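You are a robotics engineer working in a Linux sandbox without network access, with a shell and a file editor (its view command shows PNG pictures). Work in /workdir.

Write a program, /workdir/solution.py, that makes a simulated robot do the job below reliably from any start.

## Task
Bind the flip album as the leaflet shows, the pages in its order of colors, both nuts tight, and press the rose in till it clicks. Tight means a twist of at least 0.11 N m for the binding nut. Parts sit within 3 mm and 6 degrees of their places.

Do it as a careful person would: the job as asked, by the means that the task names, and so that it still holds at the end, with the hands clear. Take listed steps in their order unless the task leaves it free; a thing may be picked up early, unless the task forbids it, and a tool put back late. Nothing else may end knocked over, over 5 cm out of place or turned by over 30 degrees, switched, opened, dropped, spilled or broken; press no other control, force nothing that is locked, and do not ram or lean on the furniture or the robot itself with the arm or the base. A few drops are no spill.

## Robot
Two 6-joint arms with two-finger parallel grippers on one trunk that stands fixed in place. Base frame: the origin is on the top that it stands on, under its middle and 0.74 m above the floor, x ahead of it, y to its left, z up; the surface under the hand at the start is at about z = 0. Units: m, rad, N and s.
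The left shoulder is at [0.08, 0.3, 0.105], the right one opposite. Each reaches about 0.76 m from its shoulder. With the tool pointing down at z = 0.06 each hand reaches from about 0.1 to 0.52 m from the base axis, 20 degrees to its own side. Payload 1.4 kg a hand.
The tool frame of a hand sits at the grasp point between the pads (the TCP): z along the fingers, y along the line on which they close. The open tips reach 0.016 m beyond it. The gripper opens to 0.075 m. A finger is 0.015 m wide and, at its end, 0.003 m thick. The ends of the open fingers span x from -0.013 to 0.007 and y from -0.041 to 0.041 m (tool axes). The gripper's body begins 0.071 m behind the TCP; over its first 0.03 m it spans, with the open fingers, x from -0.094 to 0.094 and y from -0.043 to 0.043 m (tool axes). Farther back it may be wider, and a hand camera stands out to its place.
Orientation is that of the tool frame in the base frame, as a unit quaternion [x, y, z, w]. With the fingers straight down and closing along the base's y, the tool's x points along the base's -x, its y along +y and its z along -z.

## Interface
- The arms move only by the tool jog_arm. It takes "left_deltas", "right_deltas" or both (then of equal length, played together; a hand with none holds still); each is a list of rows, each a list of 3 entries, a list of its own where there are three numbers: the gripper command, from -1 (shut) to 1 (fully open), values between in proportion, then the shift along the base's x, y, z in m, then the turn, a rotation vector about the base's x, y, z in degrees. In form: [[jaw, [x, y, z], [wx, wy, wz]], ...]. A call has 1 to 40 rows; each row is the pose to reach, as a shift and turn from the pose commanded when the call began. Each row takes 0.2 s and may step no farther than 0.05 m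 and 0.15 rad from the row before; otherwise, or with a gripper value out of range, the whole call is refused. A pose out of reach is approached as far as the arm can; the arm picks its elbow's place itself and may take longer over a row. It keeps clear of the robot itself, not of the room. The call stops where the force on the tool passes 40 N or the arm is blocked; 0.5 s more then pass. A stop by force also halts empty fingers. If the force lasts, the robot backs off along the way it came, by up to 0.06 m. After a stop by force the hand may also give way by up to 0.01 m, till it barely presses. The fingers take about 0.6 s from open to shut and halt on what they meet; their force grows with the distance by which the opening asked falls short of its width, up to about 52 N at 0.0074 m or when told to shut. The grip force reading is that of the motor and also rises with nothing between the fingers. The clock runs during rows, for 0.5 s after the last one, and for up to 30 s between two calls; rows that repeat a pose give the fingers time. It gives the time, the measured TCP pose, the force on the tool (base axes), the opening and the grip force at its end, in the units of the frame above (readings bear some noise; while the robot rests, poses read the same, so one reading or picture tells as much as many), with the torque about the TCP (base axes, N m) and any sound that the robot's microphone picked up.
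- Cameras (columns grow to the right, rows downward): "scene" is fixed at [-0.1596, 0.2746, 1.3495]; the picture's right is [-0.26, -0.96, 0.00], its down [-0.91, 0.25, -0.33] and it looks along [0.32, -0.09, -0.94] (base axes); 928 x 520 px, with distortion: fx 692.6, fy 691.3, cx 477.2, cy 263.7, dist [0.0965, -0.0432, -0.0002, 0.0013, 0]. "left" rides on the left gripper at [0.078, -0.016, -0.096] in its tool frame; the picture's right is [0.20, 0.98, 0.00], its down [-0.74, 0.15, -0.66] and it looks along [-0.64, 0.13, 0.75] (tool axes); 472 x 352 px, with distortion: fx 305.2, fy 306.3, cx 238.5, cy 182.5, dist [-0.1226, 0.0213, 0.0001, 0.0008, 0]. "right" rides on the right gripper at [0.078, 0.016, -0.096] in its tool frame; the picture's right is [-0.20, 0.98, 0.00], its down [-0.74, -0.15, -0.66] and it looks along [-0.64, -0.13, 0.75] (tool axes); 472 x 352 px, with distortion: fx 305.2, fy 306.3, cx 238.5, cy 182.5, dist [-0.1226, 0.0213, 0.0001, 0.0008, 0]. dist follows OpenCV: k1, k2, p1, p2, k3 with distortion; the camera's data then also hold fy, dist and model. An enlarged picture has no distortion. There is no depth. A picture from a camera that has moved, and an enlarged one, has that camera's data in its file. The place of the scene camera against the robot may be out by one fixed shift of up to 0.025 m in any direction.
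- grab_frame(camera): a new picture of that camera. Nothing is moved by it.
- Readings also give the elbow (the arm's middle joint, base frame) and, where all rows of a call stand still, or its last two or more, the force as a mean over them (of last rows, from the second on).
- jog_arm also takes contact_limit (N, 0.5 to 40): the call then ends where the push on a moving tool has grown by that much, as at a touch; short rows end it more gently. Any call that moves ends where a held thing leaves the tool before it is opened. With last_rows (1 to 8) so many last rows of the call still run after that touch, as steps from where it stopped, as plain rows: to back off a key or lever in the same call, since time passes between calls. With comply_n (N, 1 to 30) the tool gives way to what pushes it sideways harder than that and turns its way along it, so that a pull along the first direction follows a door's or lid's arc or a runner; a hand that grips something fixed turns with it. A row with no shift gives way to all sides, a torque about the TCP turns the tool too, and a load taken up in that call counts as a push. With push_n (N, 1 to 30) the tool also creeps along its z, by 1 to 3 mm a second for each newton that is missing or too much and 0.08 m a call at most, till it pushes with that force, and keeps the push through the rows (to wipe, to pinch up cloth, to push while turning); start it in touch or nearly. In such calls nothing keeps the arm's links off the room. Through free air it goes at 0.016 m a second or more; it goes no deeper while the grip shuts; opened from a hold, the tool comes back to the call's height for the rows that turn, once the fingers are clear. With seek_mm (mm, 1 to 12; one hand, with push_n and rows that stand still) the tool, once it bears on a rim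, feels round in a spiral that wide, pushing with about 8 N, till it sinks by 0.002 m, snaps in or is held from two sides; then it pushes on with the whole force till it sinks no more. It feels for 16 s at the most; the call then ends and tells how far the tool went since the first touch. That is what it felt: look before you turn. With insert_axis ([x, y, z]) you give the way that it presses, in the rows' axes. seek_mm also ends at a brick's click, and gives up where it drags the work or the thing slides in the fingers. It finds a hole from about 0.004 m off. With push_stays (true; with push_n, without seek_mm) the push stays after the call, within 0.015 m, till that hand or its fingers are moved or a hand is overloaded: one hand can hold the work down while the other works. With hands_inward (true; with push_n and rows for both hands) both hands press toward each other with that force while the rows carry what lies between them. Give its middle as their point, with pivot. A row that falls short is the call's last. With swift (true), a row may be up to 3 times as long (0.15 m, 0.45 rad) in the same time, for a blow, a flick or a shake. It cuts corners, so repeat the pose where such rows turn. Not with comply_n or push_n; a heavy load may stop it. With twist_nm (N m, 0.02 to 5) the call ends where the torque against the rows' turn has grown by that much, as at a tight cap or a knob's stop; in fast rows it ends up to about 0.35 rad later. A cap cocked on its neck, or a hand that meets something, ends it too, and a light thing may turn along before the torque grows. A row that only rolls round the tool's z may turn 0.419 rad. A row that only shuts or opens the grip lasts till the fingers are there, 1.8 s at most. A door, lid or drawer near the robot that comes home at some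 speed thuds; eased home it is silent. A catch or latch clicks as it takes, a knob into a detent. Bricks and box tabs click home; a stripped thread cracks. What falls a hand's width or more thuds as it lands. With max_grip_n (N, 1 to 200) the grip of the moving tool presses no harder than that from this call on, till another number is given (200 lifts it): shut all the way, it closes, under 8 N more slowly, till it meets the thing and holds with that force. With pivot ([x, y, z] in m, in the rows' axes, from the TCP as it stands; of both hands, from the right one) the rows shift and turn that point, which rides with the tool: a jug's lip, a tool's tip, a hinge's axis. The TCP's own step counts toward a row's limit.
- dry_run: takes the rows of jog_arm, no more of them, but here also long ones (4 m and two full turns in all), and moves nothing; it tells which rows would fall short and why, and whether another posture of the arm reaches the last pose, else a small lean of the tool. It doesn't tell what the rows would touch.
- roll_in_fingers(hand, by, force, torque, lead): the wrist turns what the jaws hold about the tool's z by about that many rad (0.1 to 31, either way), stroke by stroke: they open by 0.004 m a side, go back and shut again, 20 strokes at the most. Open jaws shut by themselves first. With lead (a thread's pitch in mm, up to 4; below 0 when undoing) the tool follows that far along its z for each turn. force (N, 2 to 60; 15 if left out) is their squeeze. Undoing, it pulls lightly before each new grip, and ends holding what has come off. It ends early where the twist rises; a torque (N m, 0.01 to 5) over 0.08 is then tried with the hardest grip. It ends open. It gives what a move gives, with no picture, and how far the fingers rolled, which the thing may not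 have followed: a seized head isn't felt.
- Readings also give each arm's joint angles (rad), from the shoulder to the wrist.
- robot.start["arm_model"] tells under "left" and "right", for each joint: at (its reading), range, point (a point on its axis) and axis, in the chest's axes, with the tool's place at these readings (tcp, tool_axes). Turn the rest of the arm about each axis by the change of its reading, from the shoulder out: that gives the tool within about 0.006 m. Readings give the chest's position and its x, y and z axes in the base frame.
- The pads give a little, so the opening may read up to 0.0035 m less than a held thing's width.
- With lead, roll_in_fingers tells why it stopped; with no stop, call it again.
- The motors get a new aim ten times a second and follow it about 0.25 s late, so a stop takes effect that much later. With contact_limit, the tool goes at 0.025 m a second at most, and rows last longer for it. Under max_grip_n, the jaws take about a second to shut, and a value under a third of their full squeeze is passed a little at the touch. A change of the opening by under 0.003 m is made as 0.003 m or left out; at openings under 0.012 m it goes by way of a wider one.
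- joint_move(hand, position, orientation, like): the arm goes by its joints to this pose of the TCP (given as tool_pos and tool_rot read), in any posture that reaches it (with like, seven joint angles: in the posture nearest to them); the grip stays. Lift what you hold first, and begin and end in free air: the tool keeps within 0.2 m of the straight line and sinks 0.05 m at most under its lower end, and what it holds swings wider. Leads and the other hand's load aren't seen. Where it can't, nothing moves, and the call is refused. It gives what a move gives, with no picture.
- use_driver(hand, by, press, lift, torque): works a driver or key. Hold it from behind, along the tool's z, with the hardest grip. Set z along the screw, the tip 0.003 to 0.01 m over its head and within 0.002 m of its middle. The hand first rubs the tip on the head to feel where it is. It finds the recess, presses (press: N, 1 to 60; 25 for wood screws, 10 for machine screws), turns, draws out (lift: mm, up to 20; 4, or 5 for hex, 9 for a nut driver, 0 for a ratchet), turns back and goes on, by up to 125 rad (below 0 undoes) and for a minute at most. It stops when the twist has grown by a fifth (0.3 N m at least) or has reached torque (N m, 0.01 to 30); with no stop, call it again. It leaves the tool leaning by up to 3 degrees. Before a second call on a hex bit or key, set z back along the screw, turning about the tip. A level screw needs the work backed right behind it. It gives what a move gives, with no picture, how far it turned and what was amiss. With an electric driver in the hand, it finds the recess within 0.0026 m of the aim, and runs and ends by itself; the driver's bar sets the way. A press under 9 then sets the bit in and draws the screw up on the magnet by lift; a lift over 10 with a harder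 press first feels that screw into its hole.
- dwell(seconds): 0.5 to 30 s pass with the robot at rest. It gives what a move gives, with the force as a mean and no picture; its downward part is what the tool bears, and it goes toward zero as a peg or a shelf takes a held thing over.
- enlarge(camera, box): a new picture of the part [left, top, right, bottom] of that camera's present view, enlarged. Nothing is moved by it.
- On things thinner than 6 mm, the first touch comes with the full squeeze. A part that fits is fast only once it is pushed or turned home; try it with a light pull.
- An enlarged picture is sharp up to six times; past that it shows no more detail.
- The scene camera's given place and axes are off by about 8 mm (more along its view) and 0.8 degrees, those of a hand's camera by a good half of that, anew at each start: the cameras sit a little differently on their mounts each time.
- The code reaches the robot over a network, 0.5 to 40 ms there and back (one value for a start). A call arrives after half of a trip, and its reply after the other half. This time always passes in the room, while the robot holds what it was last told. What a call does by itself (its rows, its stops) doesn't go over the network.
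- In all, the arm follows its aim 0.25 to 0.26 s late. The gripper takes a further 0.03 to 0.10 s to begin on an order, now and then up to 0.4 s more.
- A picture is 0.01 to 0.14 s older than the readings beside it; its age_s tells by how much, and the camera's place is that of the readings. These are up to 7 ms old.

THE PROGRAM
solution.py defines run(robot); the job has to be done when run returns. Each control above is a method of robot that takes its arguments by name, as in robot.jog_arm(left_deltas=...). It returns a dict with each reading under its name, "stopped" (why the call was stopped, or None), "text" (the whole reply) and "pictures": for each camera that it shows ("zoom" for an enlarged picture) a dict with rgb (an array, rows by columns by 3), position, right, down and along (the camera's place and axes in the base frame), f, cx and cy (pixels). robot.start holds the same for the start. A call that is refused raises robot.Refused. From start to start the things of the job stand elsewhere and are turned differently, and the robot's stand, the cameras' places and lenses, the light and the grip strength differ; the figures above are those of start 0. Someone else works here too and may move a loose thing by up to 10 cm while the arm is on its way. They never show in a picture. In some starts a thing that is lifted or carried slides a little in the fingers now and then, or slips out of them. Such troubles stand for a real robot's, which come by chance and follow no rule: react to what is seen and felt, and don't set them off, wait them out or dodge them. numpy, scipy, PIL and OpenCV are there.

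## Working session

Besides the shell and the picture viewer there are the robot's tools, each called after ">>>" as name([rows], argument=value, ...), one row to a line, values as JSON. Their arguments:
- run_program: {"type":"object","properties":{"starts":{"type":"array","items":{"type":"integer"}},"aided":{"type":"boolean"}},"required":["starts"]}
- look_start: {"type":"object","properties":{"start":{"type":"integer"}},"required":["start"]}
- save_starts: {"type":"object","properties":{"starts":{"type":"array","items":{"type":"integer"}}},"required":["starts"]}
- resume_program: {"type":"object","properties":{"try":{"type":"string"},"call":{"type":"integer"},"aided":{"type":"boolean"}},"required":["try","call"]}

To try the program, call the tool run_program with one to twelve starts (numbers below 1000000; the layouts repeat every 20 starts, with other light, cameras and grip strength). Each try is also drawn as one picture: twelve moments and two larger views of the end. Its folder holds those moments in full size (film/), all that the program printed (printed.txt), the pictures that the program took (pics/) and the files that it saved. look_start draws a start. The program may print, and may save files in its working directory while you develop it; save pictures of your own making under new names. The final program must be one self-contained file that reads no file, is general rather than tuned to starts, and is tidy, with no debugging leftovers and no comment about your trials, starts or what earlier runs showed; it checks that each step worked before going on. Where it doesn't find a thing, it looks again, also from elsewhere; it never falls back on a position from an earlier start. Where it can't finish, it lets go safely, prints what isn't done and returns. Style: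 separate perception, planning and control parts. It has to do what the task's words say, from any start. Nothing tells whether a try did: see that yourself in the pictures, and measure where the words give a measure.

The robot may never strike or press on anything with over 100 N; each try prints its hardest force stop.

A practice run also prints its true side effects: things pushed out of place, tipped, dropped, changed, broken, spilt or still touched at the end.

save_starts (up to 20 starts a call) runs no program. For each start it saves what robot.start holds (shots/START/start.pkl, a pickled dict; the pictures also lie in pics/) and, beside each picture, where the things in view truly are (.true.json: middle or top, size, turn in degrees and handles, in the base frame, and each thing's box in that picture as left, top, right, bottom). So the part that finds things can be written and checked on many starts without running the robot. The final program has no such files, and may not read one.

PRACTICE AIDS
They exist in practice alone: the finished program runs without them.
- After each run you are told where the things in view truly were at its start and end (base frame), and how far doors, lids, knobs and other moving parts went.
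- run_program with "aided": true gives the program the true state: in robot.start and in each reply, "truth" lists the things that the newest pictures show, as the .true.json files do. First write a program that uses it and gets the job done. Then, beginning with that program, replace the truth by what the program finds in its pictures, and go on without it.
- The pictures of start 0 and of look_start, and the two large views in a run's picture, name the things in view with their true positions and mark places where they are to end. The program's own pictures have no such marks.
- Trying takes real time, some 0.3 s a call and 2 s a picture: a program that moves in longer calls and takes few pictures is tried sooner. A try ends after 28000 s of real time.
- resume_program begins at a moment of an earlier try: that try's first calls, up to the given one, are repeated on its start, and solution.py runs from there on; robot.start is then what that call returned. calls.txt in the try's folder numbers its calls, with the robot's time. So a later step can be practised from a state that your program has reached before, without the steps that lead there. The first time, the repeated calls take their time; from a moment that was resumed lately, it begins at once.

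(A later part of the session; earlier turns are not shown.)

```bash
cd /workdir && cat src/m_nuts.py src/y_job.py src/z_main.py src/g_control.py
```

```text
class Screwing(Fitting):
    """Puts a nut on a post and screws it down, stroke by stroke.

    Toward the end of the thread the hand presses on the nut, so that the light album cannot turn along.
    """

    THREAD_START = 47.5 * MM
    HALF_WAY = 45 * MM
    SWING = 2.05
    FREE_STROKES = 6
    OPENING = 38 * MM
    TIGHT = 0.11
    PUSH = 20
    ALBUM_PRIOR = pose_information(3 * MM, 3 * MM, 1 * MM, 0.2 * DEG, 0.2 * DEG, 5 * DEG)
    POST_PRIOR = pose_information(1 * MM, 1 * MM, 0.02 * MM, 0.01 * DEG, 0.01 * DEG, 0.01 * DEG)

    def __init__(self, work, hole):
        super().__init__(work)
        self.hole, self.idle_torques, self.twists, self.short_steps = hole, [], [0.0] * 7, 0

    @property
    def head(self):
        return apply(self.album.place, self.hole + EZ * (self.HALF_WAY - NUT.foot))

    @property
    def stroke_start(self):
        return pose(hand_rotation(self.arm.chain.bearing(self.head) + self.SWING), self.head + EZ * (TIP - 5 * MM))

    @property
    def swing_left(self):
        return wrap(yaw_of(self.arm.hand) - np.pi - self.arm.chain.bearing(self.head)) + self.SWING

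    def measure(self, thing):
        """Goes by the post itself where that shows, as the cover has play on it."""
        view, post = self.work.check_posts(thing), self.album.place @ pose(None, self.hole)
        view = self.arm.look_closely(view, apply(post, EZ * POST_TOP), 30 * MM)
        hidden = self.work.hidden_by(thing, view)
        fit = fit_edges(view, lambda at, reach: match_outline(view, [POST_THREAD], at, reach, hidden=hidden),
                        inverse(view.camera) @ post, (6, 4, 3, 2), information=self.POST_PRIOR)
        say("post", fit.share, fit.count, pose_vector(inverse(post) @ fit.world), noted(view, fit))
        if fit.share > 0.65 and fit.count > 6:
            self.album.place = fit.world @ pose(None, -self.hole)

    def drop_on_post(self, nut, grip, seat):
        arm, search = self.arm, Search(yaw_of(seat @ grip.hand), 0.8 * MM, 0.45 * MM)
        arm.set_jaw(0, 30)
        for _ in range(10):
            self.hover(nut, grip, seat, search.best() + EZ * (POST_TOP + 3 * MM - self.THREAD_START))
            arm.lower(self.foot_offset(nut, seat)[2], overtravel=1 * MM, step=2 * MM)
            offset = self.foot_offset(nut, seat)
            self.handler.check_held(arm, nut, strictly=False)
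            say("   in", offset * 1e3, "along", -offset @ turn(EZ * yaw_of(seat @ grip.hand)) * 1e3, "then", self.foot_offset(nut, seat) * 1e3, arm.force)
            if self.foot_offset(nut, seat)[2] < 3 * MM:
                return self.release(nut, seat)
            say("MISSED", nut.name)
            search.miss(offset)
            arm.slide(raised(arm.hand, 20 * MM), step=5 * MM)
        raise Setback

    def take_nut(self, force):
        """Winds the wrist back, looks where the album lies and grips the nut. Gives its axis in the hand's frame, or None."""
        arm, album = self.arm, self.album
        joints = arm.chain.solve(raised(self.stroke_start, 22 * MM))
        arm.jaw = self.OPENING
        if joints is None or not arm.travel(joints, hand_points(arm.jaw), self.world.obstacles(album), height=0.07, swift=True):
            return None
        view = arm.look()
        fit = album.fit(view, inverse(view.camera) @ album.place, (10, 7, 5, 3, 2), information=self.ALBUM_PRIOR)
        say("album", fit.share, fit.count, pose_vector(inverse(album.place) @ fit.world), nut_truth(arm.robot))
        if fit.share < 0.6 or fit.spread > 1.0 * MM:
            return None
        album.place = levelled(fit.world, MAT_TOP)
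        if not arm.settle(raised(self.stroke_start, 13 * MM), 2 * MM, stages=1, run_up=5 * MM):
            return None
        arm.lower(arm.hand[2, 3] - self.stroke_start[2, 3], overtravel=1.5 * MM)
        say("   off", pose_vector(inverse(self.stroke_start) @ arm.hand))
        checkpoint("stroke")
        arm.set_jaw(0, force)
        return apply(inverse(arm.hand), self.head) * (1, 0, 1) if arm.holds(NUT.width) else None

    def is_tight(self):
        """Whether the twist has been well above the mark a few times, or above it so often that something must slip."""
        highest = np.sort(self.twists)
        return highest[-3:].mean() > 1.6 * self.TIGHT or highest[-7:].mean() > 1.3 * self.TIGHT

    def turn_pressing(self, axis):
        """One stroke in steps, which get short where the twist rises."""
        arm, height = self.arm, self.arm.hand[2, 3]
        while self.swing_left > 0.12 and height - arm.hand[2, 3] < 9 * MM and not self.is_tight():
            if arm.force[2] < 0.7 * self.PUSH:
                arm.press(self.PUSH, 1.0)
            if self.short_steps:
                arm.roll(axis, 0.15, push_n=self.PUSH)
            elif arm.roll(axis, min(self.swing_left, 1.38), push_n=self.PUSH, twist_nm=0.15):
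                self.idle_torques.append(arm.torque[2])
            else:
                self.short_steps = 4
                continue
            self.twists.append(arm.torque[2] - np.median(self.idle_torques + [0.06, 0.06]))
            self.short_steps = 3 if self.twists[-1] > 0.08 else max(self.short_steps - 1, 0)
            say("   roll", self.swing_left, "tw", arm.torque[2], self.twists[-1], arm.force, arm.opening, (arm.hand[2, 3] - height) * 1e3,
                (arm.look(), nut_truth(arm.robot))[1] if self.short_steps else "")
        arm.stop_pressing()
        say("   eased", arm.force, (arm.hand[2, 3] - height) * 1e3)

    def screw_down(self):
        arm, strokes = self.arm, 0
        for _ in range(20):
            free = strokes < self.FREE_STROKES
            axis = self.take_nut(25 if free else 200)
            if axis is not None:
                strokes += 1
                if free:
                    arm.roll(axis, self.swing_left, sink=8 * MM, swift=True)
                else:
                    self.turn_pressing(axis)
            arm.set_jaw(self.OPENING)
            say("   open", arm.force, (arm.hand[2, 3] - self.stroke_start[2, 3]) * 1e3)
            arm.slide(raised(arm.hand, max(self.stroke_start[2, 3] + 22 * MM - arm.hand[2, 3], 0)))
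            if self.is_tight():
                return
            if axis is None:
                self.work.find_album()
                self.work.set_up()
        raise Unfinished("the nut does not get tight")

    def fasten(self):
        nut = min(self.world.named("nut"), key=lambda nut: self.arm.chain.radius(nut.position))
        self.bring(nut, self.hole + EZ * self.THREAD_START, self.drop_on_post)
        self.book(nut, self.hole + EZ * self.HALF_WAY)
        checkpoint("nut on")
        self.screw_down()
        self.work.find_album()


class Decorating(Fitting):
    """Sets the rose into its hole in the front cover and presses it home."""

    PLAY, LEAN = 15 * MM, 40 * DEG
    PEG, YIELD = 4 * MM, 0.06 * MM

    @property
    def has_clicked(self):
        return any(word in sound for sound in self.arm.sounds for word in ("snap", "click"))

    def press(self, hardest):
        for force in (7, 12, hardest):
            if not self.has_clicked:
                self.arm.press(force, 1.4)
                say("   press", force, self.arm.force, self.arm.hand[2, 3] * 1e3, self.arm.sounds)

    def feel_distance(self, rose, seat):
        """Corrects the rose's distance from the camera, now that its peg is known to bear on the cover."""
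        arm = self.arm
        self.handler.check_held(arm, rose, strictly=False)
        sight = arm.held[:3, 3] - arm.mount[:3, 3]
        sunk = self.PEG - self.YIELD * arm.force[2] - self.foot_offset(rose, seat)[2]
        arm.held = shifted(arm.held, sight * sunk / (arm.hand[2, :3] @ sight))
        say("   felt", sunk * 1e3, self.foot_offset(rose, seat) * 1e3, arm.held[:3, 3] * 1e3)

    def insert(self, rose, grip, seat):
        """Lets go of the rose only once it has clicked."""
        arm, search = self.arm, Search(yaw_of(seat @ grip.hand), 1.0 * MM, 0.6 * MM)
        arm.sounds.clear()
        arm.set_jaw(0, 18)
        for attempt in range(10):
            self.hover(rose, grip, seat, search.best() + EZ * (self.PEG + 3 * MM))
            arm.lower(self.foot_offset(rose, seat)[2] - 2 * MM, overtravel=0, step=1.5 * MM)
            say("   in", self.foot_offset(rose, seat) * 1e3, arm.force)
            self.press(16 + attempt)
            if self.has_clicked:
                arm.stop_pressing()
                return self.release(rose, seat)
            self.feel_distance(rose, seat)
            search.miss(self.foot_offset(rose, seat))
            tips_clear = lowest(inverse(self.album.place) @ arm.hand, hand_points(ROSE.width)) - self.album.top > self.PEG - 1 * MM
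            arm.stop_pressing()
            arm.slide(raised(arm.hand, 15 * MM), step=5 * MM)
            if not tips_clear:
                break
        raise Setback

    def decorate(self):
        rose, foot = self.world.named("rose")[0], apply(self.album.layers[-1][1], ROSE_HOLE)
        self.bring(rose, foot, self.insert)
        self.book(rose, foot)

    def is_seated(self, thing, foot):
        return super().is_seated(thing, foot) and self.has_clicked


class Job:
    """The steps in their order, and what is left of them."""

    def __init__(self, robot):
        self.arms = [Arm(robot, "left"), Arm(robot, "right")]
        self.lookout = Lookout(self.arms, World())
        self.work = None
        self.steps = ([("find the parts", self.prepare, ())]
                      + [(f"stack the {name}" + " page" * (name in PAGE_ORDER) + " cover" * (name == "front"), self.stack, (name,))
                         for name in LAYERS]
                      + [("tighten a nut", self.fasten, (hole,)) for hole in BOARDS["back"].holes()]
                      + [("press the rose in", self.decorate, ())])

    def prepare(self):
        self.lookout.survey()
        self.work = Workplace(self.lookout)
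        checkpoint("surveyed")
        self.work.clear_the_way()

    def stack(self, name):
        Stacking(self.work).stack(name)

    def fasten(self, hole):
        Screwing(self.work, hole).fasten()

    def decorate(self):
        Decorating(self.work).decorate()

    def do(self):
        while self.steps:
            title, step, arguments = self.steps[0]
            checkpoint(title)
            step(*arguments)
            self.steps.pop(0)

    def withdraw(self):
        """Sets down whatever a hand still holds, and takes both hands away."""
        for arm in self.arms:
            if arm.held is not None:
                arm.touch_down()
            if not arm.parked:
                arm.stop_pressing()
                arm.set_jaw(arm.opening + 12 * MM)
                arm.slide(raised(arm.hand, max(0.11 - arm.hand[2, 3], 0)), lever=0.03)
                self.lookout.park(arm)


def run(robot):
    job = Job(robot)
    try:
        job.do()
        print("The album is bound, both nuts are tight and the rose has clicked in.")
    except Exception as trouble:
        print(f"Stopped: {trouble}. Not done: " + ", ".join(title for title, _, _ in job.steps) + ".")
    finally:
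        job.withdraw()
# ----------------------------------------------------------------------------------------------- control

class Arm:
    """Moves one arm by its calibrated model, makes up for the friction of its joints and takes its pictures."""

    LAG = np.array([5, 9, 12, 7, 8, 7]) * 1e-3
    GIVE = 0.9 * MM

    def __init__(self, robot, side):
        self.robot, self.side = robot, side
        self.chain, self.sounds = CalibratedChain(robot.start, side), []
        self.note(robot.start)
        self.given_mount = inverse(self.reading) @ View(robot.start["pictures"][side]).reported
        self.mount, self.gains = self.given_mount, np.ones(3, np.float32)
        self.aim, self.goal, self.sense, self.doubt = self.reading, self.joints, np.zeros(6), 0.9
        self.jaw, self.held, self.parked = FULL_OPENING, None, True
        self.views = weakref.WeakSet()

    def note(self, reply):
        self.reply = reply
        self.reading = pose(Rotation.from_quat(reply[self.side + "_tool_rot"]).as_matrix(), reply[self.side + "_tool_pos"])
        coarse = np.array(reply[self.side + "_joint angles"])[Chain.USED]
        self.joints = 0.3 * coarse + 0.7 * self.chain.plain.nearest(self.reading, coarse, spare=-0.2)[0]
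        self.opening = reply[self.side + "_opening"]
        self.sounds += [str(reply["heard"])] if reply.get("heard") else []
        self.force, self.torque = (np.array(reply[self.side + name]) for name in ("_wrist_force", "_wrist_torque"))

    @property
    def hand(self):
        return self.chain.hand(self.joints)

    def look(self):
        return self.adopt(View(self.robot.grab_frame(camera=self.side)["pictures"][self.side]))

    def look_closely(self, view, target, size):
        """An enlarged picture of what lies round a point that the present view shows."""
        whole = np.array([view.width, view.height])
        half = whole / 2 * np.clip(size * view.focal[1] / view.height / apply(inverse(view.camera), target)[2], 1 / 6, 0.7)
        low = np.clip(view.project(target) - half, 0, whole - 2 * half)
        box = [int(value) for value in (*low, *(low + 2 * half))]
        return self.adopt(View(self.robot.enlarge(camera=self.side, box=box)["pictures"]["zoom"]))

    def adopt(self, view):
        view.joints, view.opening = self.joints, self.opening
        self.views.add(view)
        self.update(view)
        return view

    def update(self, view):
        view.camera, view.image = self.chain.hand(view.joints) @ self.mount, view.rgb * self.gains
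        view.hide_fingers(self.mount)

    def commands(self, path, pace=1):
        """Poses that lead each joint by its lag, close enough together to be rows."""
        poses = [self.aim]
        for joints in path:
            step = joints - self.goal
            self.sense = np.where(np.abs(step) > 0.0012, np.sign(step), self.sense)
            self.goal = joints
            last, target = poses[-1], self.chain.plain.hand(joints + self.LAG * self.sense)
            gap = pose_vector(inverse(last) @ target)
            count = int(max(length(gap[:3]) / 0.048, length(gap[3:]) / 0.145) / pace) + 1
            poses += [between(last, target, (index + 1) / count) for index in range(count)]
        return poses[1:]

    def row(self, aim):
        return [2 * self.jaw / FULL_OPENING - 1, (aim[:3, 3] - self.aim[:3, 3]).tolist(),
                (turn_vector(aim[:3, :3] @ self.aim[:3, :3].T) / DEG).tolist()]

    def jog(self, rows, aim, **options):
        """Tells whether the rows, which end at the aim, ran without a stop."""
        self.note(self.robot.jog_arm(**{self.side + "_deltas": rows}, **options))
        self.aim, self.parked = aim, False
        arrived = not self.reply["stopped"] and "out of reach" not in self.reply["text"]
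        if not arrived:
            self.lose_aim()
        return arrived

    def follow(self, path, free=True, **options):
        """Runs through joint angles; tells whether it got to the end without a stop."""
        pace = 2 if options.get("swift") else 1
        poses = self.commands(path[::-pace][::-1] or [self.goal], pace)
        for first in range(0, len(poses), 40):
            part = poses[first:first + 40]
            if not self.jog([self.row(aim) for aim in part], part[-1], **options):
                return False
        if free:
            self.aim = between(self.aim, self.chain.plain.hand(self.joints + self.LAG * self.sense), self.doubt)
            self.doubt = max(0.3, 0.6 * self.doubt)
        return True

    def lose_aim(self):
        """The robot has set a new aim by itself; the next free moves will show where."""
        self.aim, self.goal, self.sense, self.doubt = self.reading, self.joints, np.zeros(6), 0.9

    def rebase(self):
        """Makes the next move start from where the hand is, not from where it was sent."""
        self.goal = self.joints
        self.aim = self.chain.plain.hand(self.joints + self.LAG * self.sense)

    def try_out(self, path):
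        rows = [self.row(self.chain.plain.hand(joints)) for joints in path[::-1][::len(path) // 40 + 1][::-1]]
        try:
            return self.robot.dry_run(**{self.side + "_deltas": rows})["text"]
        except self.robot.Refused:
            return ""

    def travel(self, joints, points, obstacles, height=SAFE_HEIGHT, **options):
        """Takes the best way that the robot's own body leaves free; tells whether it arrived."""
        for path in routes(self.chain, self.goal, joints, points, obstacles, height):
            if "would meet" not in self.try_out(path):
                return self.follow(path + [joints] * (4 if options else 1), **options)
        return False

    def holds(self, width):
        return abs(self.opening - width + 1.2 * MM) < 3 * MM

    def slide(self, hand, step=10 * MM, lever=0.1, **options):
        return self.follow(straight_line(self.chain, self.goal, hand, step, lever), **options)

    def ease_to(self, hand, run_up=9 * MM, stages=3):
        """Comes to a pose from above in stages, each joint moving one way only, and corrects the aim after each."""
        joints = self.chain.nearest(hand, self.goal, spare=0.015)[0]
        way = joints - self.chain.nearest(raised(hand, run_up), joints, spare=0.015)[0]
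        way = np.where(np.abs(way) > 0.003, np.sign(way), 1) * np.maximum(np.abs(way), 0.009)
        path = straight_line(self.chain, self.goal, self.chain.hand(joints - 1.4 * way), 15 * MM)
        for left in np.linspace(1, 0, stages + 1):
            self.doubt = max(self.doubt, 0.6)
            if not self.follow(path + [joints - left * way] * 2):
                return False
            path = []
        return True

    def settle(self, hand, tolerance=1.0 * MM, **approach):
        """Tells whether the hand came to a pose closely enough; its height counts half."""
        for _ in range(3):
            if not self.ease_to(hand, **approach):
                return False
            if gap_between(raised(self.hand, (hand[2, 3] - self.hand[2, 3]) / 2), hand) < tolerance:
                return True
        return gap_between(self.hand, hand) < 3 * tolerance

    def lower(self, distance, overtravel=3 * MM, step=3 * MM, **options):
        """Goes on straight down from where the hand is; it may come to rest on something."""
        self.rebase()
        goal = raised(self.hand, -distance)
        extra = 0.0
        while self.slide(raised(goal, -extra), step, free=False, **options):
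            missing = self.hand[2, 3] - goal[2, 3]
            if missing < 0.4 * MM or extra >= overtravel:
                return True
            extra = min(extra + missing + 0.3 * MM, overtravel)
        return False

    def touch_down(self):
        """Goes down till the hand or its load meets something."""
        self.lower(self.hand[2, 3] - TIP, overtravel=0, step=5 * MM, contact_limit=6)

    def roll(self, axis, angle, sink=0.0, **options):
        """Turns clockwise about the vertical through a point of the hand, then stands still for a steady reading."""
        self.rebase()
        path = roll_about(self.chain, self.joints, axis, angle, sink)
        return self.follow(path + path[-1:] * 2, free=False, **options)

    def press(self, force, seconds, **options):
        """Pushes along the fingers. The robot moves its aim for that, and leaves it there."""
        return self.jog([self.row(self.aim)] * round(seconds / 0.2), self.aim, push_n=force, **options)

    def stop_pressing(self):
        """Takes the aim back along the force on the hand till that is gone."""
        for _ in range(4):
            if length(self.force) > 2.5:
                aim = shifted(self.aim, self.force * self.GIVE)
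                self.jog([self.row(aim)] * 2, aim)
        self.lose_aim()

    def set_jaw(self, opening, force=None):
        """Moves the fingers, with the joints' lead taken back so that the hand stays where it is."""
        self.goal, self.sense = self.joints, np.zeros(6)
        aim = self.commands([self.goal])[-1]
        rows = [self.row(aim)]
        self.jaw = float(np.clip(opening, 0, FULL_OPENING))
        self.jog(rows + [self.row(aim)] * 3, aim, **({} if force is None else {"max_grip_n": force}))
```

>>> run_program(starts=[200,201,202,203,204,205,206,207,208,209,210,211], aided=false)

```text
start 200: the program ran to its end; ended at 1437 s after 1154 calls; force stops 0; side effects: none; picture: runs/073_start200/film.png
truly, at the start (base frame, m): back cover middle [0.164, 0.191, 0.031], turned 152.0 degrees; spacer strip middle [0.435, 0.306, 0.017], turned 0.0 degrees; album page middle [0.34, 0.031, 0.019], turned -90.0 degrees; spacer strip middle [0.435, 0.263, 0.017], turned 0.0 degrees; album page middle [0.254, 0.401, 0.019], turned -90.0 degrees; spacer strip middle [0.435, 0.22, 0.017], turned 0.0 degrees; album page middle [0.426, 0.031, 0.019], turned -90.0 degrees; spacer strip middle [0.435, 0.177, 0.017], turned 0.0 degrees; album page middle [0.426, 0.401, 0.019], turned -90.0 degrees; spacer strip middle [0.435, 0.134, 0.017], turned 0.0 degrees; album page middle [0.254, 0.031, 0.017], turned -90.0 degrees; front cover middle [0.34, 0.405, 0.017], turned -90.0 degrees; binding nut middle [0.365, -0.126, 0.015], turned -45.0 degrees; binding nut middle [0.336, -0.183, 0.01], turned 19.0 degrees; paper rose middle [0.207, 0.57, 0.016], turned 97.0 degrees; spacer rest middle [0.435, 0.22, 0.011], turned -90.0 degrees
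truly, at the end (base frame, m): back cover middle [0.266, 0.22, 0.033], turned -121.0 degrees; spacer strip middle [0.283, 0.21, 0.012], turned -121.0 degrees; album page middle [0.264, 0.217, 0.017], turned -121.0 degrees; spacer strip middle [0.282, 0.21, 0.019], turned -121.0 degrees; album page middle [0.263, 0.217, 0.024], turned -121.0 degrees; album page middle [0.264, 0.217, 0.031], turned -121.0 degrees; spacer strip middle [0.283, 0.21, 0.033], turned -122.0 degrees; album page middle [0.263, 0.217, 0.038], turned -121.0 degrees; spacer strip middle [0.283, 0.21, 0.04], turned -121.0 degrees; album page middle [0.264, 0.217, 0.043], turned -121.0 degrees; front cover middle [0.266, 0.22, 0.047], turned -122.0 degrees; binding nut middle [0.306, 0.248, 0.058], turned 12.0 degrees; binding nut middle [0.259, 0.171, 0.058], turned 48.0 degrees; paper rose middle [0.236, 0.192, 0.055], turned -96.0 degrees; spacer rest middle [0.435, 0.22, 0.011], turned -90.0 degrees; project board middle [0.475, 0.22, 0.003], turned -90.0 degrees
The album is bound, both nuts are tight and the rose has clicked in.

start 201: the program ran to its end; ended at 1339 s after 1100 calls; force stops 0; side effects: none; picture: runs/073_start201/film.png
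truly, at the start (base frame, m): back cover middle [0.273, 0.188, 0.033], turned -81.0 degrees; spacer strip middle [0.435, 0.249, 0.017], turned -1.0 degrees; album page middle [0.335, -0.024, 0.019], turned -91.0 degrees; spacer strip middle [0.434, 0.206, 0.017], turned -1.0 degrees; album page middle [0.256, 0.347, 0.019], turned -91.0 degrees; spacer strip middle [0.433, 0.163, 0.017], turned -1.0 degrees; album page middle [0.421, -0.026, 0.019], turned -91.0 degrees; spacer strip middle [0.433, 0.12, 0.017], turned -1.0 degrees; album page middle [0.428, 0.344, 0.019], turned -91.0 degrees; spacer strip middle [0.432, 0.077, 0.017], turned -1.0 degrees; album page middle [0.249, -0.023, 0.017], turned -91.0 degrees; front cover middle [0.342, 0.35, 0.017], turned -91.0 degrees; binding nut middle [0.368, -0.17, 0.015], turned 46.0 degrees; binding nut middle [0.204, -0.192, 0.015], turned -62.0 degrees; paper rose middle [0.387, 0.513, 0.016], turned -135.0 degrees; page rest middle [0.342, 0.35, 0.011], turned -91.0 degrees
truly, at the end (base frame, m): back cover middle [0.252, 0.158, 0.033], turned -132.0 degrees; spacer strip middle [0.267, 0.144, 0.012], turned -132.0 degrees; album page middle [0.249, 0.155, 0.017], turned -131.0 degrees; spacer strip middle [0.267, 0.145, 0.019], turned -132.0 degrees; album page middle [0.249, 0.155, 0.024], turned -132.0 degrees; spacer strip middle [0.267, 0.145, 0.026], turned -132.0 degrees; album page middle [0.249, 0.156, 0.031], turned -132.0 degrees; spacer strip middle [0.267, 0.145, 0.033], turned -132.0 degrees; album page middle [0.25, 0.156, 0.038], turned -132.0 degrees; spacer strip middle [0.267, 0.145, 0.04], turned -132.0 degrees; album page middle [0.25, 0.156, 0.043], turned -132.0 degrees; front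 cover middle [0.252, 0.159, 0.047], turned -132.0 degrees; binding nut middle [0.237, 0.111, 0.058], turned -77.0 degrees; binding nut middle [0.297, 0.179, 0.058], turned 162.0 degrees; paper rose middle [0.218, 0.136, 0.055], turned 57.0 degrees; page rest middle [0.342, 0.35, 0.011], turned -91.0 degrees
The album is bound, both nuts are tight and the rose has clicked in.

start 202: the program ran to its end; ended at 1162 s after 912 calls; force stops 0; side effects: none; picture: runs/073_start202/film.png
truly, at the start (base frame, m): back cover middle [0.233, 0.209, 0.033], turned -174.0 degrees; spacer strip middle [0.426, 0.26, 0.017], turned 1.0 degrees; album page middle [0.336, -0.016, 0.019], turned -89.0 degrees; spacer strip middle [0.426, 0.217, 0.017], turned 1.0 degrees; album page middle [0.243, 0.352, 0.019], turned -89.0 degrees; spacer strip middle [0.427, 0.174, 0.017], turned 1.0 degrees; album page middle [0.422, -0.015, 0.019], turned -89.0 degrees; spacer strip middle [0.428, 0.131, 0.017], turned 1.0 degrees; album page middle [0.415, 0.355, 0.019], turned -89.0 degrees; spacer strip middle [0.429, 0.088, 0.017], turned 1.0 degrees; album page middle [0.25, -0.018, 0.017], turned -89.0 degrees; front cover middle [0.329, 0.358, 0.017], turned -89.0 degrees; binding nut middle [0.213, -0.184, 0.015], turned 172.0 degrees; binding nut middle [0.157, -0.075, 0.009], turned 24.0 degrees; page rest middle [0.329, 0.358, 0.011], turned -89.0 degrees; spacer rest middle [0.427, 0.174, 0.011], turned -89.0 degrees
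truly, at the end (base frame, m): back cover middle [0.25, 0.173, 0.033], turned -134.0 degrees; spacer strip middle [0.265, 0.16, 0.012], turned -133.0 degrees; album page middle [0.248, 0.171, 0.017], turned -133.0 degrees; spacer strip middle [0.265, 0.16, 0.019], turned -133.0 degrees; album page middle [0.248, 0.171, 0.024], turned -133.0 degrees; spacer strip middle [0.266, 0.16, 0.026], turned -133.0 degrees; album page middle [0.248, 0.171, 0.031], turned -134.0 degrees; spacer strip middle [0.265, 0.16, 0.033], turned -133.0 degrees; album page middle [0.248, 0.171, 0.038], turned -134.0 degrees; spacer strip middle [0.265, 0.16, 0.04], turned -133.0 degrees; album page middle [0.248, 0.171, 0.043], turned -133.0 degrees; front cover middle [0.25, 0.173, 0.047], turned -133.0 degrees; binding nut middle [0.234, 0.127, 0.058], turned 38.0 degrees; binding nut middle [0.296, 0.192, 0.058], turned -57.0 degrees; paper rose middle [0.216, 0.151, 0.055], turned 127.0 degrees; page rest middle [0.329, 0.358, 0.011], turned -89.0 degrees
The album is bound, both nuts are tight and the rose has clicked in.

start 203: the program ran to its end; ended at 1329 s after 1095 calls; force stops 0; side effects: none; picture: runs/073_start203/film.png
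truly, at the start (base frame, m): back cover middle [0.179, 0.131, 0.032], turned 152.0 degrees; spacer strip middle [0.431, 0.252, 0.017], turned 0.0 degrees; album page middle [0.335, -0.023, 0.019], turned -90.0 degrees; spacer strip middle [0.431, 0.209, 0.017], turned 0.0 degrees; album page middle [0.251, 0.347, 0.019], turned -90.0 degrees; spacer strip middle [0.431, 0.166, 0.017], turned 0.0 degrees; album page middle [0.421, -0.023, 0.019], turned -90.0 degrees; spacer strip middle [0.431, 0.123, 0.017], turned 0.0 degrees; album page middle [0.423, 0.347, 0.019], turned -90.0 degrees; spacer strip middle [0.431, 0.08, 0.017], turned 0.0 degrees; album page middle [0.249, -0.023, 0.017], turned -90.0 degrees; front cover middle [0.337, 0.351, 0.017], turned -90.0 degrees; binding nut middle [0.271, -0.162, 0.015], turned -56.0 degrees; binding nut middle [0.189, -0.178, 0.015], turned 178.0 degrees; paper rose middle [0.332, 0.437, 0.016], turned 60.0 degrees; page rest middle [0.337, 0.351, 0.011], turned -90.0 degrees
truly, at the end (base frame, m): back cover middle [0.253, 0.169, 0.033], turned -135.0 degrees; spacer strip middle [0.267, 0.155, 0.012], turned -135.0 degrees; album page middle [0.249, 0.166, 0.017], turned -135.0 degrees; spacer strip middle [0.267, 0.155, 0.019], turned -134.0 degrees; album page middle [0.249, 0.166, 0.024], turned -134.0 degrees; spacer strip middle [0.267, 0.156, 0.026], turned -134.0 degrees; album page middle [0.25, 0.167, 0.031], turned -135.0 degrees; spacer strip middle [0.266, 0.156, 0.033], turned -135.0 degrees; album page middle [0.25, 0.167, 0.038], turned -135.0 degrees; spacer strip middle [0.267, 0.155, 0.04], turned -135.0 degrees; album page middle [0.25, 0.167, 0.043], turned -135.0 degrees; front cover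 middle [0.252, 0.17, 0.047], turned -135.0 degrees; binding nut middle [0.235, 0.123, 0.058], turned -145.0 degrees; binding nut middle [0.298, 0.187, 0.058], turned 17.0 degrees; paper rose middle [0.217, 0.148, 0.055], turned -56.0 degrees; page rest middle [0.337, 0.351, 0.011], turned -90.0 degrees
The album is bound, both nuts are tight and the rose has clicked in.

start 204: the program ran to its end; ended at 1259 s after 1014 calls; force stops 0; side effects: none; picture: runs/073_start204/film.png
truly, at the start (base frame, m): back cover middle [0.142, 0.178, 0.03], turned 19.0 degrees; spacer strip middle [0.439, 0.256, 0.017], turned -1.0 degrees; album page middle [0.339, -0.017, 0.019], turned -91.0 degrees; spacer strip middle [0.439, 0.213, 0.017], turned -1.0 degrees; album page middle [0.261, 0.355, 0.019], turned -91.0 degrees; spacer strip middle [0.438, 0.17, 0.017], turned -1.0 degrees; album page middle [0.425, -0.019, 0.019], turned -91.0 degrees; spacer strip middle [0.437, 0.127, 0.017], turned -1.0 degrees; album page middle [0.433, 0.351, 0.019], turned -91.0 degrees; spacer strip middle [0.436, 0.084, 0.017], turned -1.0 degrees; album page middle [0.253, -0.015, 0.017], turned -91.0 degrees; front cover middle [0.347, 0.357, 0.017], turned -91.0 degrees; binding nut middle [0.105, -0.169, 0.009], turned 59.0 degrees; binding nut middle [0.285, -0.121, 0.015], turned 119.0 degrees; paper rose middle [0.359, 0.364, 0.029], turned 99.0 degrees; page rest middle [0.347, 0.357, 0.011], turned -91.0 degrees
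truly, at the end (base frame, m): back cover middle [0.273, 0.173, 0.033], turned -122.0 degrees; spacer strip middle [0.29, 0.162, 0.012], turned -122.0 degrees; album page middle [0.271, 0.169, 0.017], turned -122.0 degrees; spacer strip middle [0.29, 0.162, 0.019], turned -122.0 degrees; album page middle [0.271, 0.17, 0.024], turned -122.0 degrees; spacer strip middle [0.29, 0.162, 0.026], turned -122.0 degrees; album page middle [0.27, 0.169, 0.031], turned -122.0 degrees; spacer strip middle [0.29, 0.162, 0.033], turned -122.0 degrees; album page middle [0.27, 0.17, 0.038], turned -122.0 degrees; spacer strip middle [0.29, 0.163, 0.04], turned -122.0 degrees; album page middle [0.271, 0.17, 0.043], turned -122.0 degrees; front cover middle [0.273, 0.174, 0.047], turned -122.0 degrees; binding nut middle [0.313, 0.201, 0.058], turned -38.0 degrees; binding nut middle [0.266, 0.124, 0.058], turned -50.0 degrees; paper rose middle [0.243, 0.145, 0.055], turned 20.0 degrees; page rest middle [0.347, 0.357, 0.011], turned -91.0 degrees
The album is bound, both nuts are tight and the rose has clicked in.

start 205: the program ran to its end; ended at 1094 s after 846 calls; force stops 0; side effects: none; picture: runs/073_start205/film.png
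truly, at the start (base frame, m): back cover middle [0.219, 0.189, 0.033], turned 104.0 degrees; spacer strip middle [0.428, 0.311, 0.017], turned 1.0 degrees; album page middle [0.336, 0.035, 0.019], turned -89.0 degrees; spacer strip middle [0.428, 0.268, 0.017], turned 1.0 degrees; album page middle [0.246, 0.404, 0.019], turned -89.0 degrees; spacer strip middle [0.429, 0.225, 0.017], turned 1.0 degrees; album page middle [0.422, 0.036, 0.019], turned -89.0 degrees; spacer strip middle [0.429, 0.182, 0.017], turned 1.0 degrees; album page middle [0.418, 0.406, 0.019], turned -89.0 degrees; spacer strip middle [0.43, 0.139, 0.017], turned 1.0 degrees; album page middle [0.25, 0.034, 0.017], turned -89.0 degrees; front cover middle [0.332, 0.409, 0.017], turned -89.0 degrees; binding nut middle [0.434, -0.069, 0.015], turned -70.0 degrees; binding nut middle [0.189, -0.119, 0.015], turned 114.0 degrees; paper rose middle [0.186, 0.472, 0.016], turned 177.0 degrees; spacer rest middle [0.429, 0.225, 0.011], turned -89.0 degrees
truly, at the end (base frame, m): back cover middle [0.267, 0.221, 0.033], turned -120.0 degrees; spacer strip middle [0.285, 0.211, 0.012], turned -120.0 degrees; album page middle [0.265, 0.217, 0.017], turned -120.0 degrees; spacer strip middle [0.285, 0.211, 0.019], turned -120.0 degrees; album page middle [0.265, 0.218, 0.024], turned -120.0 degrees; spacer strip middle [0.285, 0.211, 0.026], turned -120.0 degrees; album page middle [0.265, 0.218, 0.031], turned -120.0 degrees; spacer strip middle [0.285, 0.211, 0.033], turned -120.0 degrees; album page middle [0.265, 0.218, 0.038], turned -120.0 degrees; spacer strip middle [0.285, 0.211, 0.04], turned -120.0 degrees; album page middle [0.265, 0.218, 0.043], turned -120.0 degrees; front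 cover middle [0.267, 0.221, 0.047], turned -120.0 degrees; binding nut middle [0.262, 0.172, 0.058], turned -134.0 degrees; binding nut middle [0.307, 0.25, 0.058], turned 2.0 degrees; paper rose middle [0.239, 0.192, 0.055], turned 2.0 degrees; spacer rest middle [0.429, 0.225, 0.011], turned -89.0 degrees
The album is bound, both nuts are tight and the rose has clicked in.

start 206: the program ran to its end; ended at 1150 s after 880 calls; force stops 0; side effects: none; picture: runs/073_start206/film.png
truly, at the start (base frame, m): back cover middle [0.162, 0.193, 0.031], turned -153.0 degrees; spacer strip middle [0.432, 0.257, 0.017], turned 0.0 degrees; album page middle [0.338, -0.018, 0.019], turned -90.0 degrees; spacer strip middle [0.432, 0.214, 0.017], turned 0.0 degrees; album page middle [0.25, 0.352, 0.019], turned -90.0 degrees; spacer strip middle [0.432, 0.171, 0.017], turned 0.0 degrees; album page middle [0.424, -0.018, 0.019], turned -90.0 degrees; spacer strip middle [0.432, 0.128, 0.017], turned 0.0 degrees; album page middle [0.422, 0.352, 0.019], turned -90.0 degrees; spacer strip middle [0.432, 0.085, 0.017], turned 0.0 degrees; album page middle [0.252, -0.018, 0.017], turned -90.0 degrees; front cover middle [0.336, 0.356, 0.017], turned -90.0 degrees; binding nut middle [0.353, -0.21, 0.015], turned 174.0 degrees; paper rose middle [0.34, 0.455, 0.016], turned -116.0 degrees; page rest middle [0.336, 0.356, 0.011], turned -90.0 degrees; spacer rest middle [0.432, 0.171, 0.011], turned -90.0 degrees
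truly, at the end (base frame, m): back cover middle [0.262, 0.177, 0.033], turned -129.0 degrees; spacer strip middle [0.278, 0.164, 0.012], turned -129.0 degrees; album page middle [0.26, 0.174, 0.017], turned -129.0 degrees; spacer strip middle [0.278, 0.164, 0.019], turned -130.0 degrees; album page middle [0.26, 0.174, 0.024], turned -129.0 degrees; spacer strip middle [0.278, 0.164, 0.026], turned -129.0 degrees; album page middle [0.26, 0.174, 0.031], turned -129.0 degrees; spacer strip middle [0.278, 0.165, 0.033], turned -129.0 degrees; album page middle [0.26, 0.174, 0.038], turned -129.0 degrees; spacer strip middle [0.278, 0.165, 0.04], turned -129.0 degrees; album page middle [0.26, 0.174, 0.043], turned -129.0 degrees; front cover middle [0.263, 0.178, 0.047], turned -130.0 degrees; binding nut middle [0.306, 0.199, 0.058], turned -65.0 degrees; binding nut middle [0.249, 0.13, 0.058], turned 57.0 degrees; paper rose middle [0.229, 0.154, 0.055], turned 103.0 degrees; page rest middle [0.336, 0.356, 0.011], turned -90.0 degrees
The album is bound, both nuts are tight and the rose has clicked in.

start 207: the program ran to its end; ended at 1287 s after 1054 calls; force stops 0; side effects: none; picture: runs/073_start207/film.png
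truly, at the start (base frame, m): back cover middle [0.192, 0.156, 0.033], turned 136.0 degrees; spacer strip middle [0.424, 0.26, 0.017], turned 0.0 degrees; album page middle [0.328, -0.015, 0.019], turned -90.0 degrees; spacer strip middle [0.424, 0.217, 0.017], turned 0.0 degrees; album page middle [0.243, 0.355, 0.019], turned -90.0 degrees; spacer strip middle [0.424, 0.174, 0.017], turned 0.0 degrees; spacer strip middle [0.424, 0.131, 0.017], turned 0.0 degrees; album page middle [0.415, 0.355, 0.019], turned -90.0 degrees; spacer strip middle [0.424, 0.088, 0.017], turned 0.0 degrees; album page middle [0.242, -0.015, 0.017], turned -90.0 degrees; front cover middle [0.329, 0.359, 0.017], turned -90.0 degrees; binding nut middle [0.381, -0.146, 0.015], turned -55.0 degrees; binding nut middle [0.185, -0.165, 0.015], turned -35.0 degrees; paper rose middle [0.493, 0.383, 0.016], turned -131.0 degrees; page rest middle [0.329, 0.359, 0.011], turned -90.0 degrees; spacer rest middle [0.424, 0.174, 0.011], turned -90.0 degrees
truly, at the end (base frame, m): back cover middle [0.264, 0.173, 0.033], turned -136.0 degrees; spacer strip middle [0.278, 0.158, 0.012], turned -136.0 degrees; album page middle [0.261, 0.17, 0.017], turned -136.0 degrees; spacer strip middle [0.278, 0.158, 0.019], turned -136.0 degrees; album page middle [0.261, 0.17, 0.024], turned -136.0 degrees; spacer strip middle [0.278, 0.159, 0.026], turned -136.0 degrees; album page middle [0.262, 0.17, 0.031], turned -136.0 degrees; spacer strip middle [0.278, 0.158, 0.033], turned -136.0 degrees; album page middle [0.261, 0.17, 0.038], turned -136.0 degrees; spacer strip middle [0.278, 0.159, 0.04], turned -136.0 degrees; album page middle [0.261, 0.17, 0.043], turned -136.0 degrees; front cover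 middle [0.264, 0.173, 0.047], turned -136.0 degrees; binding nut middle [0.246, 0.127, 0.058], turned -128.0 degrees; binding nut middle [0.31, 0.19, 0.058], turned -84.0 degrees; paper rose middle [0.229, 0.152, 0.055], turned 24.0 degrees; page rest middle [0.329, 0.359, 0.011], turned -90.0 degrees
The album is bound, both nuts are tight and the rose has clicked in.

start 208: the program ran to its end; ended at 1062 s after 887 calls; force stops 0; side effects: none; picture: runs/073_start208/film.png
truly, at the start (base frame, m): back cover middle [0.215, 0.177, 0.033], turned 5.0 degrees; spacer strip middle [0.385, 0.306, 0.017], turned 0.0 degrees; album page middle [0.29, 0.031, 0.019], turned -90.0 degrees; spacer strip middle [0.385, 0.263, 0.017], turned 0.0 degrees; album page middle [0.204, 0.401, 0.019], turned -90.0 degrees; spacer strip middle [0.385, 0.22, 0.017], turned 0.0 degrees; album page middle [0.376, 0.031, 0.019], turned -90.0 degrees; spacer strip middle [0.385, 0.177, 0.017], turned 0.0 degrees; album page middle [0.376, 0.401, 0.019], turned -90.0 degrees; spacer strip middle [0.385, 0.134, 0.017], turned 0.0 degrees; album page middle [0.204, 0.031, 0.017], turned -90.0 degrees; front cover middle [0.29, 0.405, 0.017], turned -90.0 degrees; binding nut middle [0.143, -0.144, 0.015], turned -127.0 degrees; binding nut middle [0.107, -0.056, 0.009], turned 64.0 degrees; spacer rest middle [0.385, 0.22, 0.011], turned -90.0 degrees; project board middle [0.425, 0.22, 0.003], turned -90.0 degrees
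truly, at the end (base frame, m): back cover middle [0.228, 0.221, 0.033], turned -126.0 degrees; spacer strip middle [0.245, 0.21, 0.012], turned -126.0 degrees; album page middle [0.226, 0.218, 0.017], turned -126.0 degrees; spacer strip middle [0.245, 0.21, 0.019], turned -126.0 degrees; album page middle [0.226, 0.218, 0.024], turned -126.0 degrees; spacer strip middle [0.245, 0.209, 0.026], turned -126.0 degrees; album page middle [0.226, 0.219, 0.031], turned -126.0 degrees; spacer strip middle [0.245, 0.209, 0.033], turned -126.0 degrees; album page middle [0.226, 0.218, 0.038], turned -126.0 degrees; spacer strip middle [0.244, 0.21, 0.04], turned -126.0 degrees; album page middle [0.227, 0.219, 0.043], turned -126.0 degrees; front cover middle [0.229, 0.221, 0.047], turned -126.0 degrees; binding nut middle [0.218, 0.173, 0.058], turned 165.0 degrees; binding nut middle [0.271, 0.246, 0.058], turned 7.0 degrees; paper rose middle [0.197, 0.195, 0.055], turned 113.0 degrees; spacer rest middle [0.385, 0.22, 0.011], turned -90.0 degrees
The album is bound, both nuts are tight and the rose has clicked in.

start 209: the program ran to its end; ended at 1236 s after 967 calls; force stops 0; side effects: none; picture: runs/073_start209/film.png
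truly, at the start (base frame, m): back cover middle [0.265, 0.217, 0.033], turned -57.0 degrees; spacer strip middle [0.44, 0.301, 0.017], turned -1.0 degrees; album page middle [0.342, 0.027, 0.019], turned -91.0 degrees; spacer strip middle [0.44, 0.258, 0.017], turned -1.0 degrees; album page middle [0.26, 0.398, 0.019], turned -91.0 degrees; spacer strip middle [0.439, 0.215, 0.017], turned -1.0 degrees; album page middle [0.428, 0.026, 0.019], turned -91.0 degrees; spacer strip middle [0.439, 0.172, 0.017], turned -1.0 degrees; album page middle [0.432, 0.396, 0.019], turned -91.0 degrees; spacer strip middle [0.438, 0.129, 0.017], turned -1.0 degrees; album page middle [0.256, 0.028, 0.017], turned -91.0 degrees; front cover middle [0.346, 0.401, 0.017], turned -91.0 degrees; binding nut middle [0.284, -0.069, 0.015], turned 15.0 degrees; paper rose middle [0.323, 0.648, 0.011], turned 58.0 degrees; spacer rest middle [0.439, 0.215, 0.011], turned -91.0 degrees; page rest middle [0.346, 0.401, 0.011], turned -91.0 degrees
truly, at the end (base frame, m): back cover middle [0.269, 0.212, 0.033], turned -119.0 degrees; spacer strip middle [0.287, 0.202, 0.012], turned -119.0 degrees; album page middle [0.267, 0.208, 0.017], turned -119.0 degrees; spacer strip middle [0.287, 0.202, 0.019], turned -119.0 degrees; album page middle [0.267, 0.208, 0.024], turned -119.0 degrees; spacer strip middle [0.287, 0.202, 0.026], turned -119.0 degrees; album page middle [0.267, 0.208, 0.031], turned -119.0 degrees; spacer strip middle [0.286, 0.202, 0.033], turned -119.0 degrees; album page middle [0.267, 0.209, 0.038], turned -119.0 degrees; spacer strip middle [0.287, 0.202, 0.04], turned -119.0 degrees; album page middle [0.267, 0.209, 0.043], turned -119.0 degrees; front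 cover middle [0.269, 0.212, 0.047], turned -119.0 degrees; binding nut middle [0.308, 0.241, 0.058], turned -50.0 degrees; binding nut middle [0.264, 0.163, 0.058], turned -81.0 degrees; paper rose middle [0.241, 0.182, 0.055], turned 158.0 degrees; spacer rest middle [0.439, 0.215, 0.011], turned -91.0 degrees
The album is bound, both nuts are tight and the rose has clicked in.

start 210: the program ran to its end; ended at 1183 s after 896 calls; force stops 0; side effects: none; picture: runs/073_start210/film.png
truly, at the start (base frame, m): back cover middle [0.18, 0.143, 0.032], turned 148.0 degrees; spacer strip middle [0.435, 0.256, 0.017], turned 0.0 degrees; album page middle [0.34, -0.019, 0.019], turned -90.0 degrees; spacer strip middle [0.435, 0.213, 0.017], turned 0.0 degrees; album page middle [0.254, 0.351, 0.019], turned -90.0 degrees; spacer strip middle [0.435, 0.17, 0.017], turned 0.0 degrees; album page middle [0.426, -0.019, 0.019], turned -90.0 degrees; spacer strip middle [0.435, 0.127, 0.017], turned 0.0 degrees; album page middle [0.426, 0.351, 0.019], turned -90.0 degrees; spacer strip middle [0.435, 0.084, 0.017], turned 0.0 degrees; album page middle [0.254, -0.019, 0.017], turned -90.0 degrees; front cover middle [0.34, 0.355, 0.017], turned -90.0 degrees; binding nut middle [0.205, -0.211, 0.015], turned -21.0 degrees; binding nut middle [0.141, -0.092, 0.009], turned -31.0 degrees; paper rose middle [0.224, 0.481, 0.016], turned -125.0 degrees; page rest middle [0.34, 0.355, 0.011], turned -90.0 degrees
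truly, at the end (base frame, m): back cover middle [0.265, 0.168, 0.033], turned -131.0 degrees; spacer strip middle [0.28, 0.155, 0.012], turned -131.0 degrees; album page middle [0.262, 0.165, 0.017], turned -131.0 degrees; spacer strip middle [0.28, 0.155, 0.019], turned -131.0 degrees; album page middle [0.262, 0.165, 0.024], turned -131.0 degrees; spacer strip middle [0.28, 0.155, 0.026], turned -131.0 degrees; album page middle [0.262, 0.165, 0.031], turned -131.0 degrees; spacer strip middle [0.28, 0.155, 0.033], turned -131.0 degrees; album page middle [0.262, 0.166, 0.038], turned -131.0 degrees; spacer strip middle [0.28, 0.155, 0.04], turned -131.0 degrees; album page middle [0.263, 0.165, 0.043], turned -131.0 degrees; front cover middle [0.265, 0.168, 0.047], turned -130.0 degrees; binding nut middle [0.251, 0.121, 0.058], turned -164.0 degrees; binding nut middle [0.309, 0.189, 0.058], turned -77.0 degrees; paper rose middle [0.231, 0.144, 0.055], turned 54.0 degrees; page rest middle [0.34, 0.355, 0.011], turned -90.0 degrees
The album is bound, both nuts are tight and the rose has clicked in.

start 211: the program ran to its end; ended at 1458 s after 1126 calls; force stops 0; side effects: none; picture: runs/073_start211/film.png
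truly, at the start (base frame, m): back cover middle [0.176, 0.191, 0.031], turned -28.0 degrees; spacer strip middle [0.446, 0.251, 0.017], turned -1.0 degrees; album page middle [0.345, -0.021, 0.019], turned -91.0 degrees; spacer strip middle [0.445, 0.208, 0.017], turned -1.0 degrees; album page middle [0.268, 0.351, 0.019], turned -91.0 degrees; spacer strip middle [0.444, 0.165, 0.017], turned -1.0 degrees; album page middle [0.431, -0.023, 0.019], turned -91.0 degrees; spacer strip middle [0.443, 0.122, 0.017], turned -1.0 degrees; album page middle [0.44, 0.346, 0.019], turned -91.0 degrees; spacer strip middle [0.442, 0.079, 0.017], turned -1.0 degrees; album page middle [0.259, -0.019, 0.017], turned -91.0 degrees; front cover middle [0.354, 0.353, 0.017], turned -91.0 degrees; binding nut middle [0.28, -0.2, 0.015], turned -23.0 degrees; binding nut middle [0.201, -0.19, 0.015], turned 76.0 degrees; page rest middle [0.354, 0.353, 0.011], turned -91.0 degrees; spacer rest middle [0.444, 0.165, 0.011], turned -91.0 degrees
truly, at the end (base frame, m): back cover middle [0.258, 0.171, 0.033], turned -139.0 degrees; spacer strip middle [0.271, 0.156, 0.012], turned -139.0 degrees; album page middle [0.255, 0.168, 0.017], turned -140.0 degrees; spacer strip middle [0.271, 0.156, 0.019], turned -139.0 degrees; album page middle [0.255, 0.169, 0.024], turned -139.0 degrees; spacer strip middle [0.271, 0.156, 0.026], turned 40.0 degrees; album page middle [0.255, 0.169, 0.031], turned -139.0 degrees; spacer strip middle [0.271, 0.156, 0.033], turned -139.0 degrees; album page middle [0.255, 0.169, 0.038], turned -139.0 degrees; spacer strip middle [0.271, 0.156, 0.04], turned -139.0 degrees; album page middle [0.256, 0.169, 0.043], turned -139.0 degrees; front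 cover middle [0.258, 0.172, 0.047], turned -139.0 degrees; binding nut middle [0.237, 0.127, 0.058], turned -166.0 degrees; binding nut middle [0.306, 0.185, 0.058], turned -51.0 degrees; paper rose middle [0.222, 0.153, 0.055], turned -151.0 degrees; page rest middle [0.354, 0.352, 0.011], turned -91.0 degrees
The album is bound, both nuts are tight and the rose has clicked in.
```

```bash
cd /workdir && ls runs/073_start200 && ls runs/073_start200/film && cp solution.py bak/final_073.py && md5sum solution.py && head -c 1500 runs/073_start200/calls.txt && cat runs/073_start200/printed.txt
```

```text
calls.txt
film
film.png
pics
printed.txt
solution.py
00_0s.png
01_41s.png
02_112s.png
03_179s.png
04_250s.png
05_343s.png
06_476s.png
07_655s.png
08_859s.png
09_1057s.png
10_1242s.png
11_1437s.png
ea6475b96fca0367d686b27081ffa350  solution.py
1 0.1 s dry_run
2 1.6 s jog_arm
3 1.6 s grab_frame
4 1.7 s dry_run
5 3.8 s jog_arm
6 3.8 s grab_frame
7 3.9 s dry_run
8 5.6 s jog_arm
9 5.6 s grab_frame
10 5.7 s dry_run
11 9.0 s jog_arm
12 9.0 s grab_frame
13 9.1 s dry_run
14 9.1 s dry_run
15 9.1 s dry_run
16 12.4 s jog_arm
17 12.5 s grab_frame
18 12.5 s dry_run
19 12.6 s dry_run
20 12.6 s dry_run
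21 14.9 s jog_arm
22 14.9 s grab_frame
23 15.0 s dry_run
24 15.0 s dry_run
25 15.0 s dry_run
26 17.4 s jog_arm
27 17.4 s grab_frame
28 17.4 s dry_run
29 20.8 s jog_arm
30 20.8 s grab_frame
31 20.8 s dry_run
32 24.2 s jog_arm
33 24.2 s grab_frame
34 24.2 s dry_run
35 24.3 s dry_run
36 24.3 s dry_run
37 27.0 s jog_arm
38 27.1 s grab_frame
39 27.1 s dry_run
40 29.4 s jog_arm
41 29.5 s grab_frame
42 35.3 s dry_run
43 38.0 s jog_arm
44 38.1 s dry_run
45 39.2 s jog_arm
46 39.2 s grab_frame
47 39.3 s dry_run
48 41.0 s jog_arm
49 41.0 s grab_frame
50 41.1 s dry_run
51 43.0 s jog_arm
52 43.0 s grab_frame
53 43.1 s dry_run
54 45.8 s jog_arm
55 45.8 s grab_frame
56 45.9 s dry_run
57 50.6 s jog_arm
58 50.6 s grab_frame
59 50.7 s dry_run
60 50.7 s dry_run
61 50.7 s dry_run
62 53.7 s jog_arm
63 53.7 s grab_frame
64 53.8 s dry_run
65 53.8 s dry_run
66 53.8 s dry_run
67 57.0 s jog_arm
68 57.0 s grab_frame
69 57.0 s dry_run
70 57.0 s dry_run
71 57.1 s dry_run
72 60.4 s jog_arm
73 60.4 s grab_frame
74 87.0 s dry_run
75 89.0 s jog_arm
76 89.0 s grab_frame
77 89.5 s enlarge
78 95.4 s dry_run
79 96.3 s jog_arm
80 96.4 s grab_frame
81 96.9 s enlarge
82 The album is bound, both nuts are tight and the rose has clicked in.
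```

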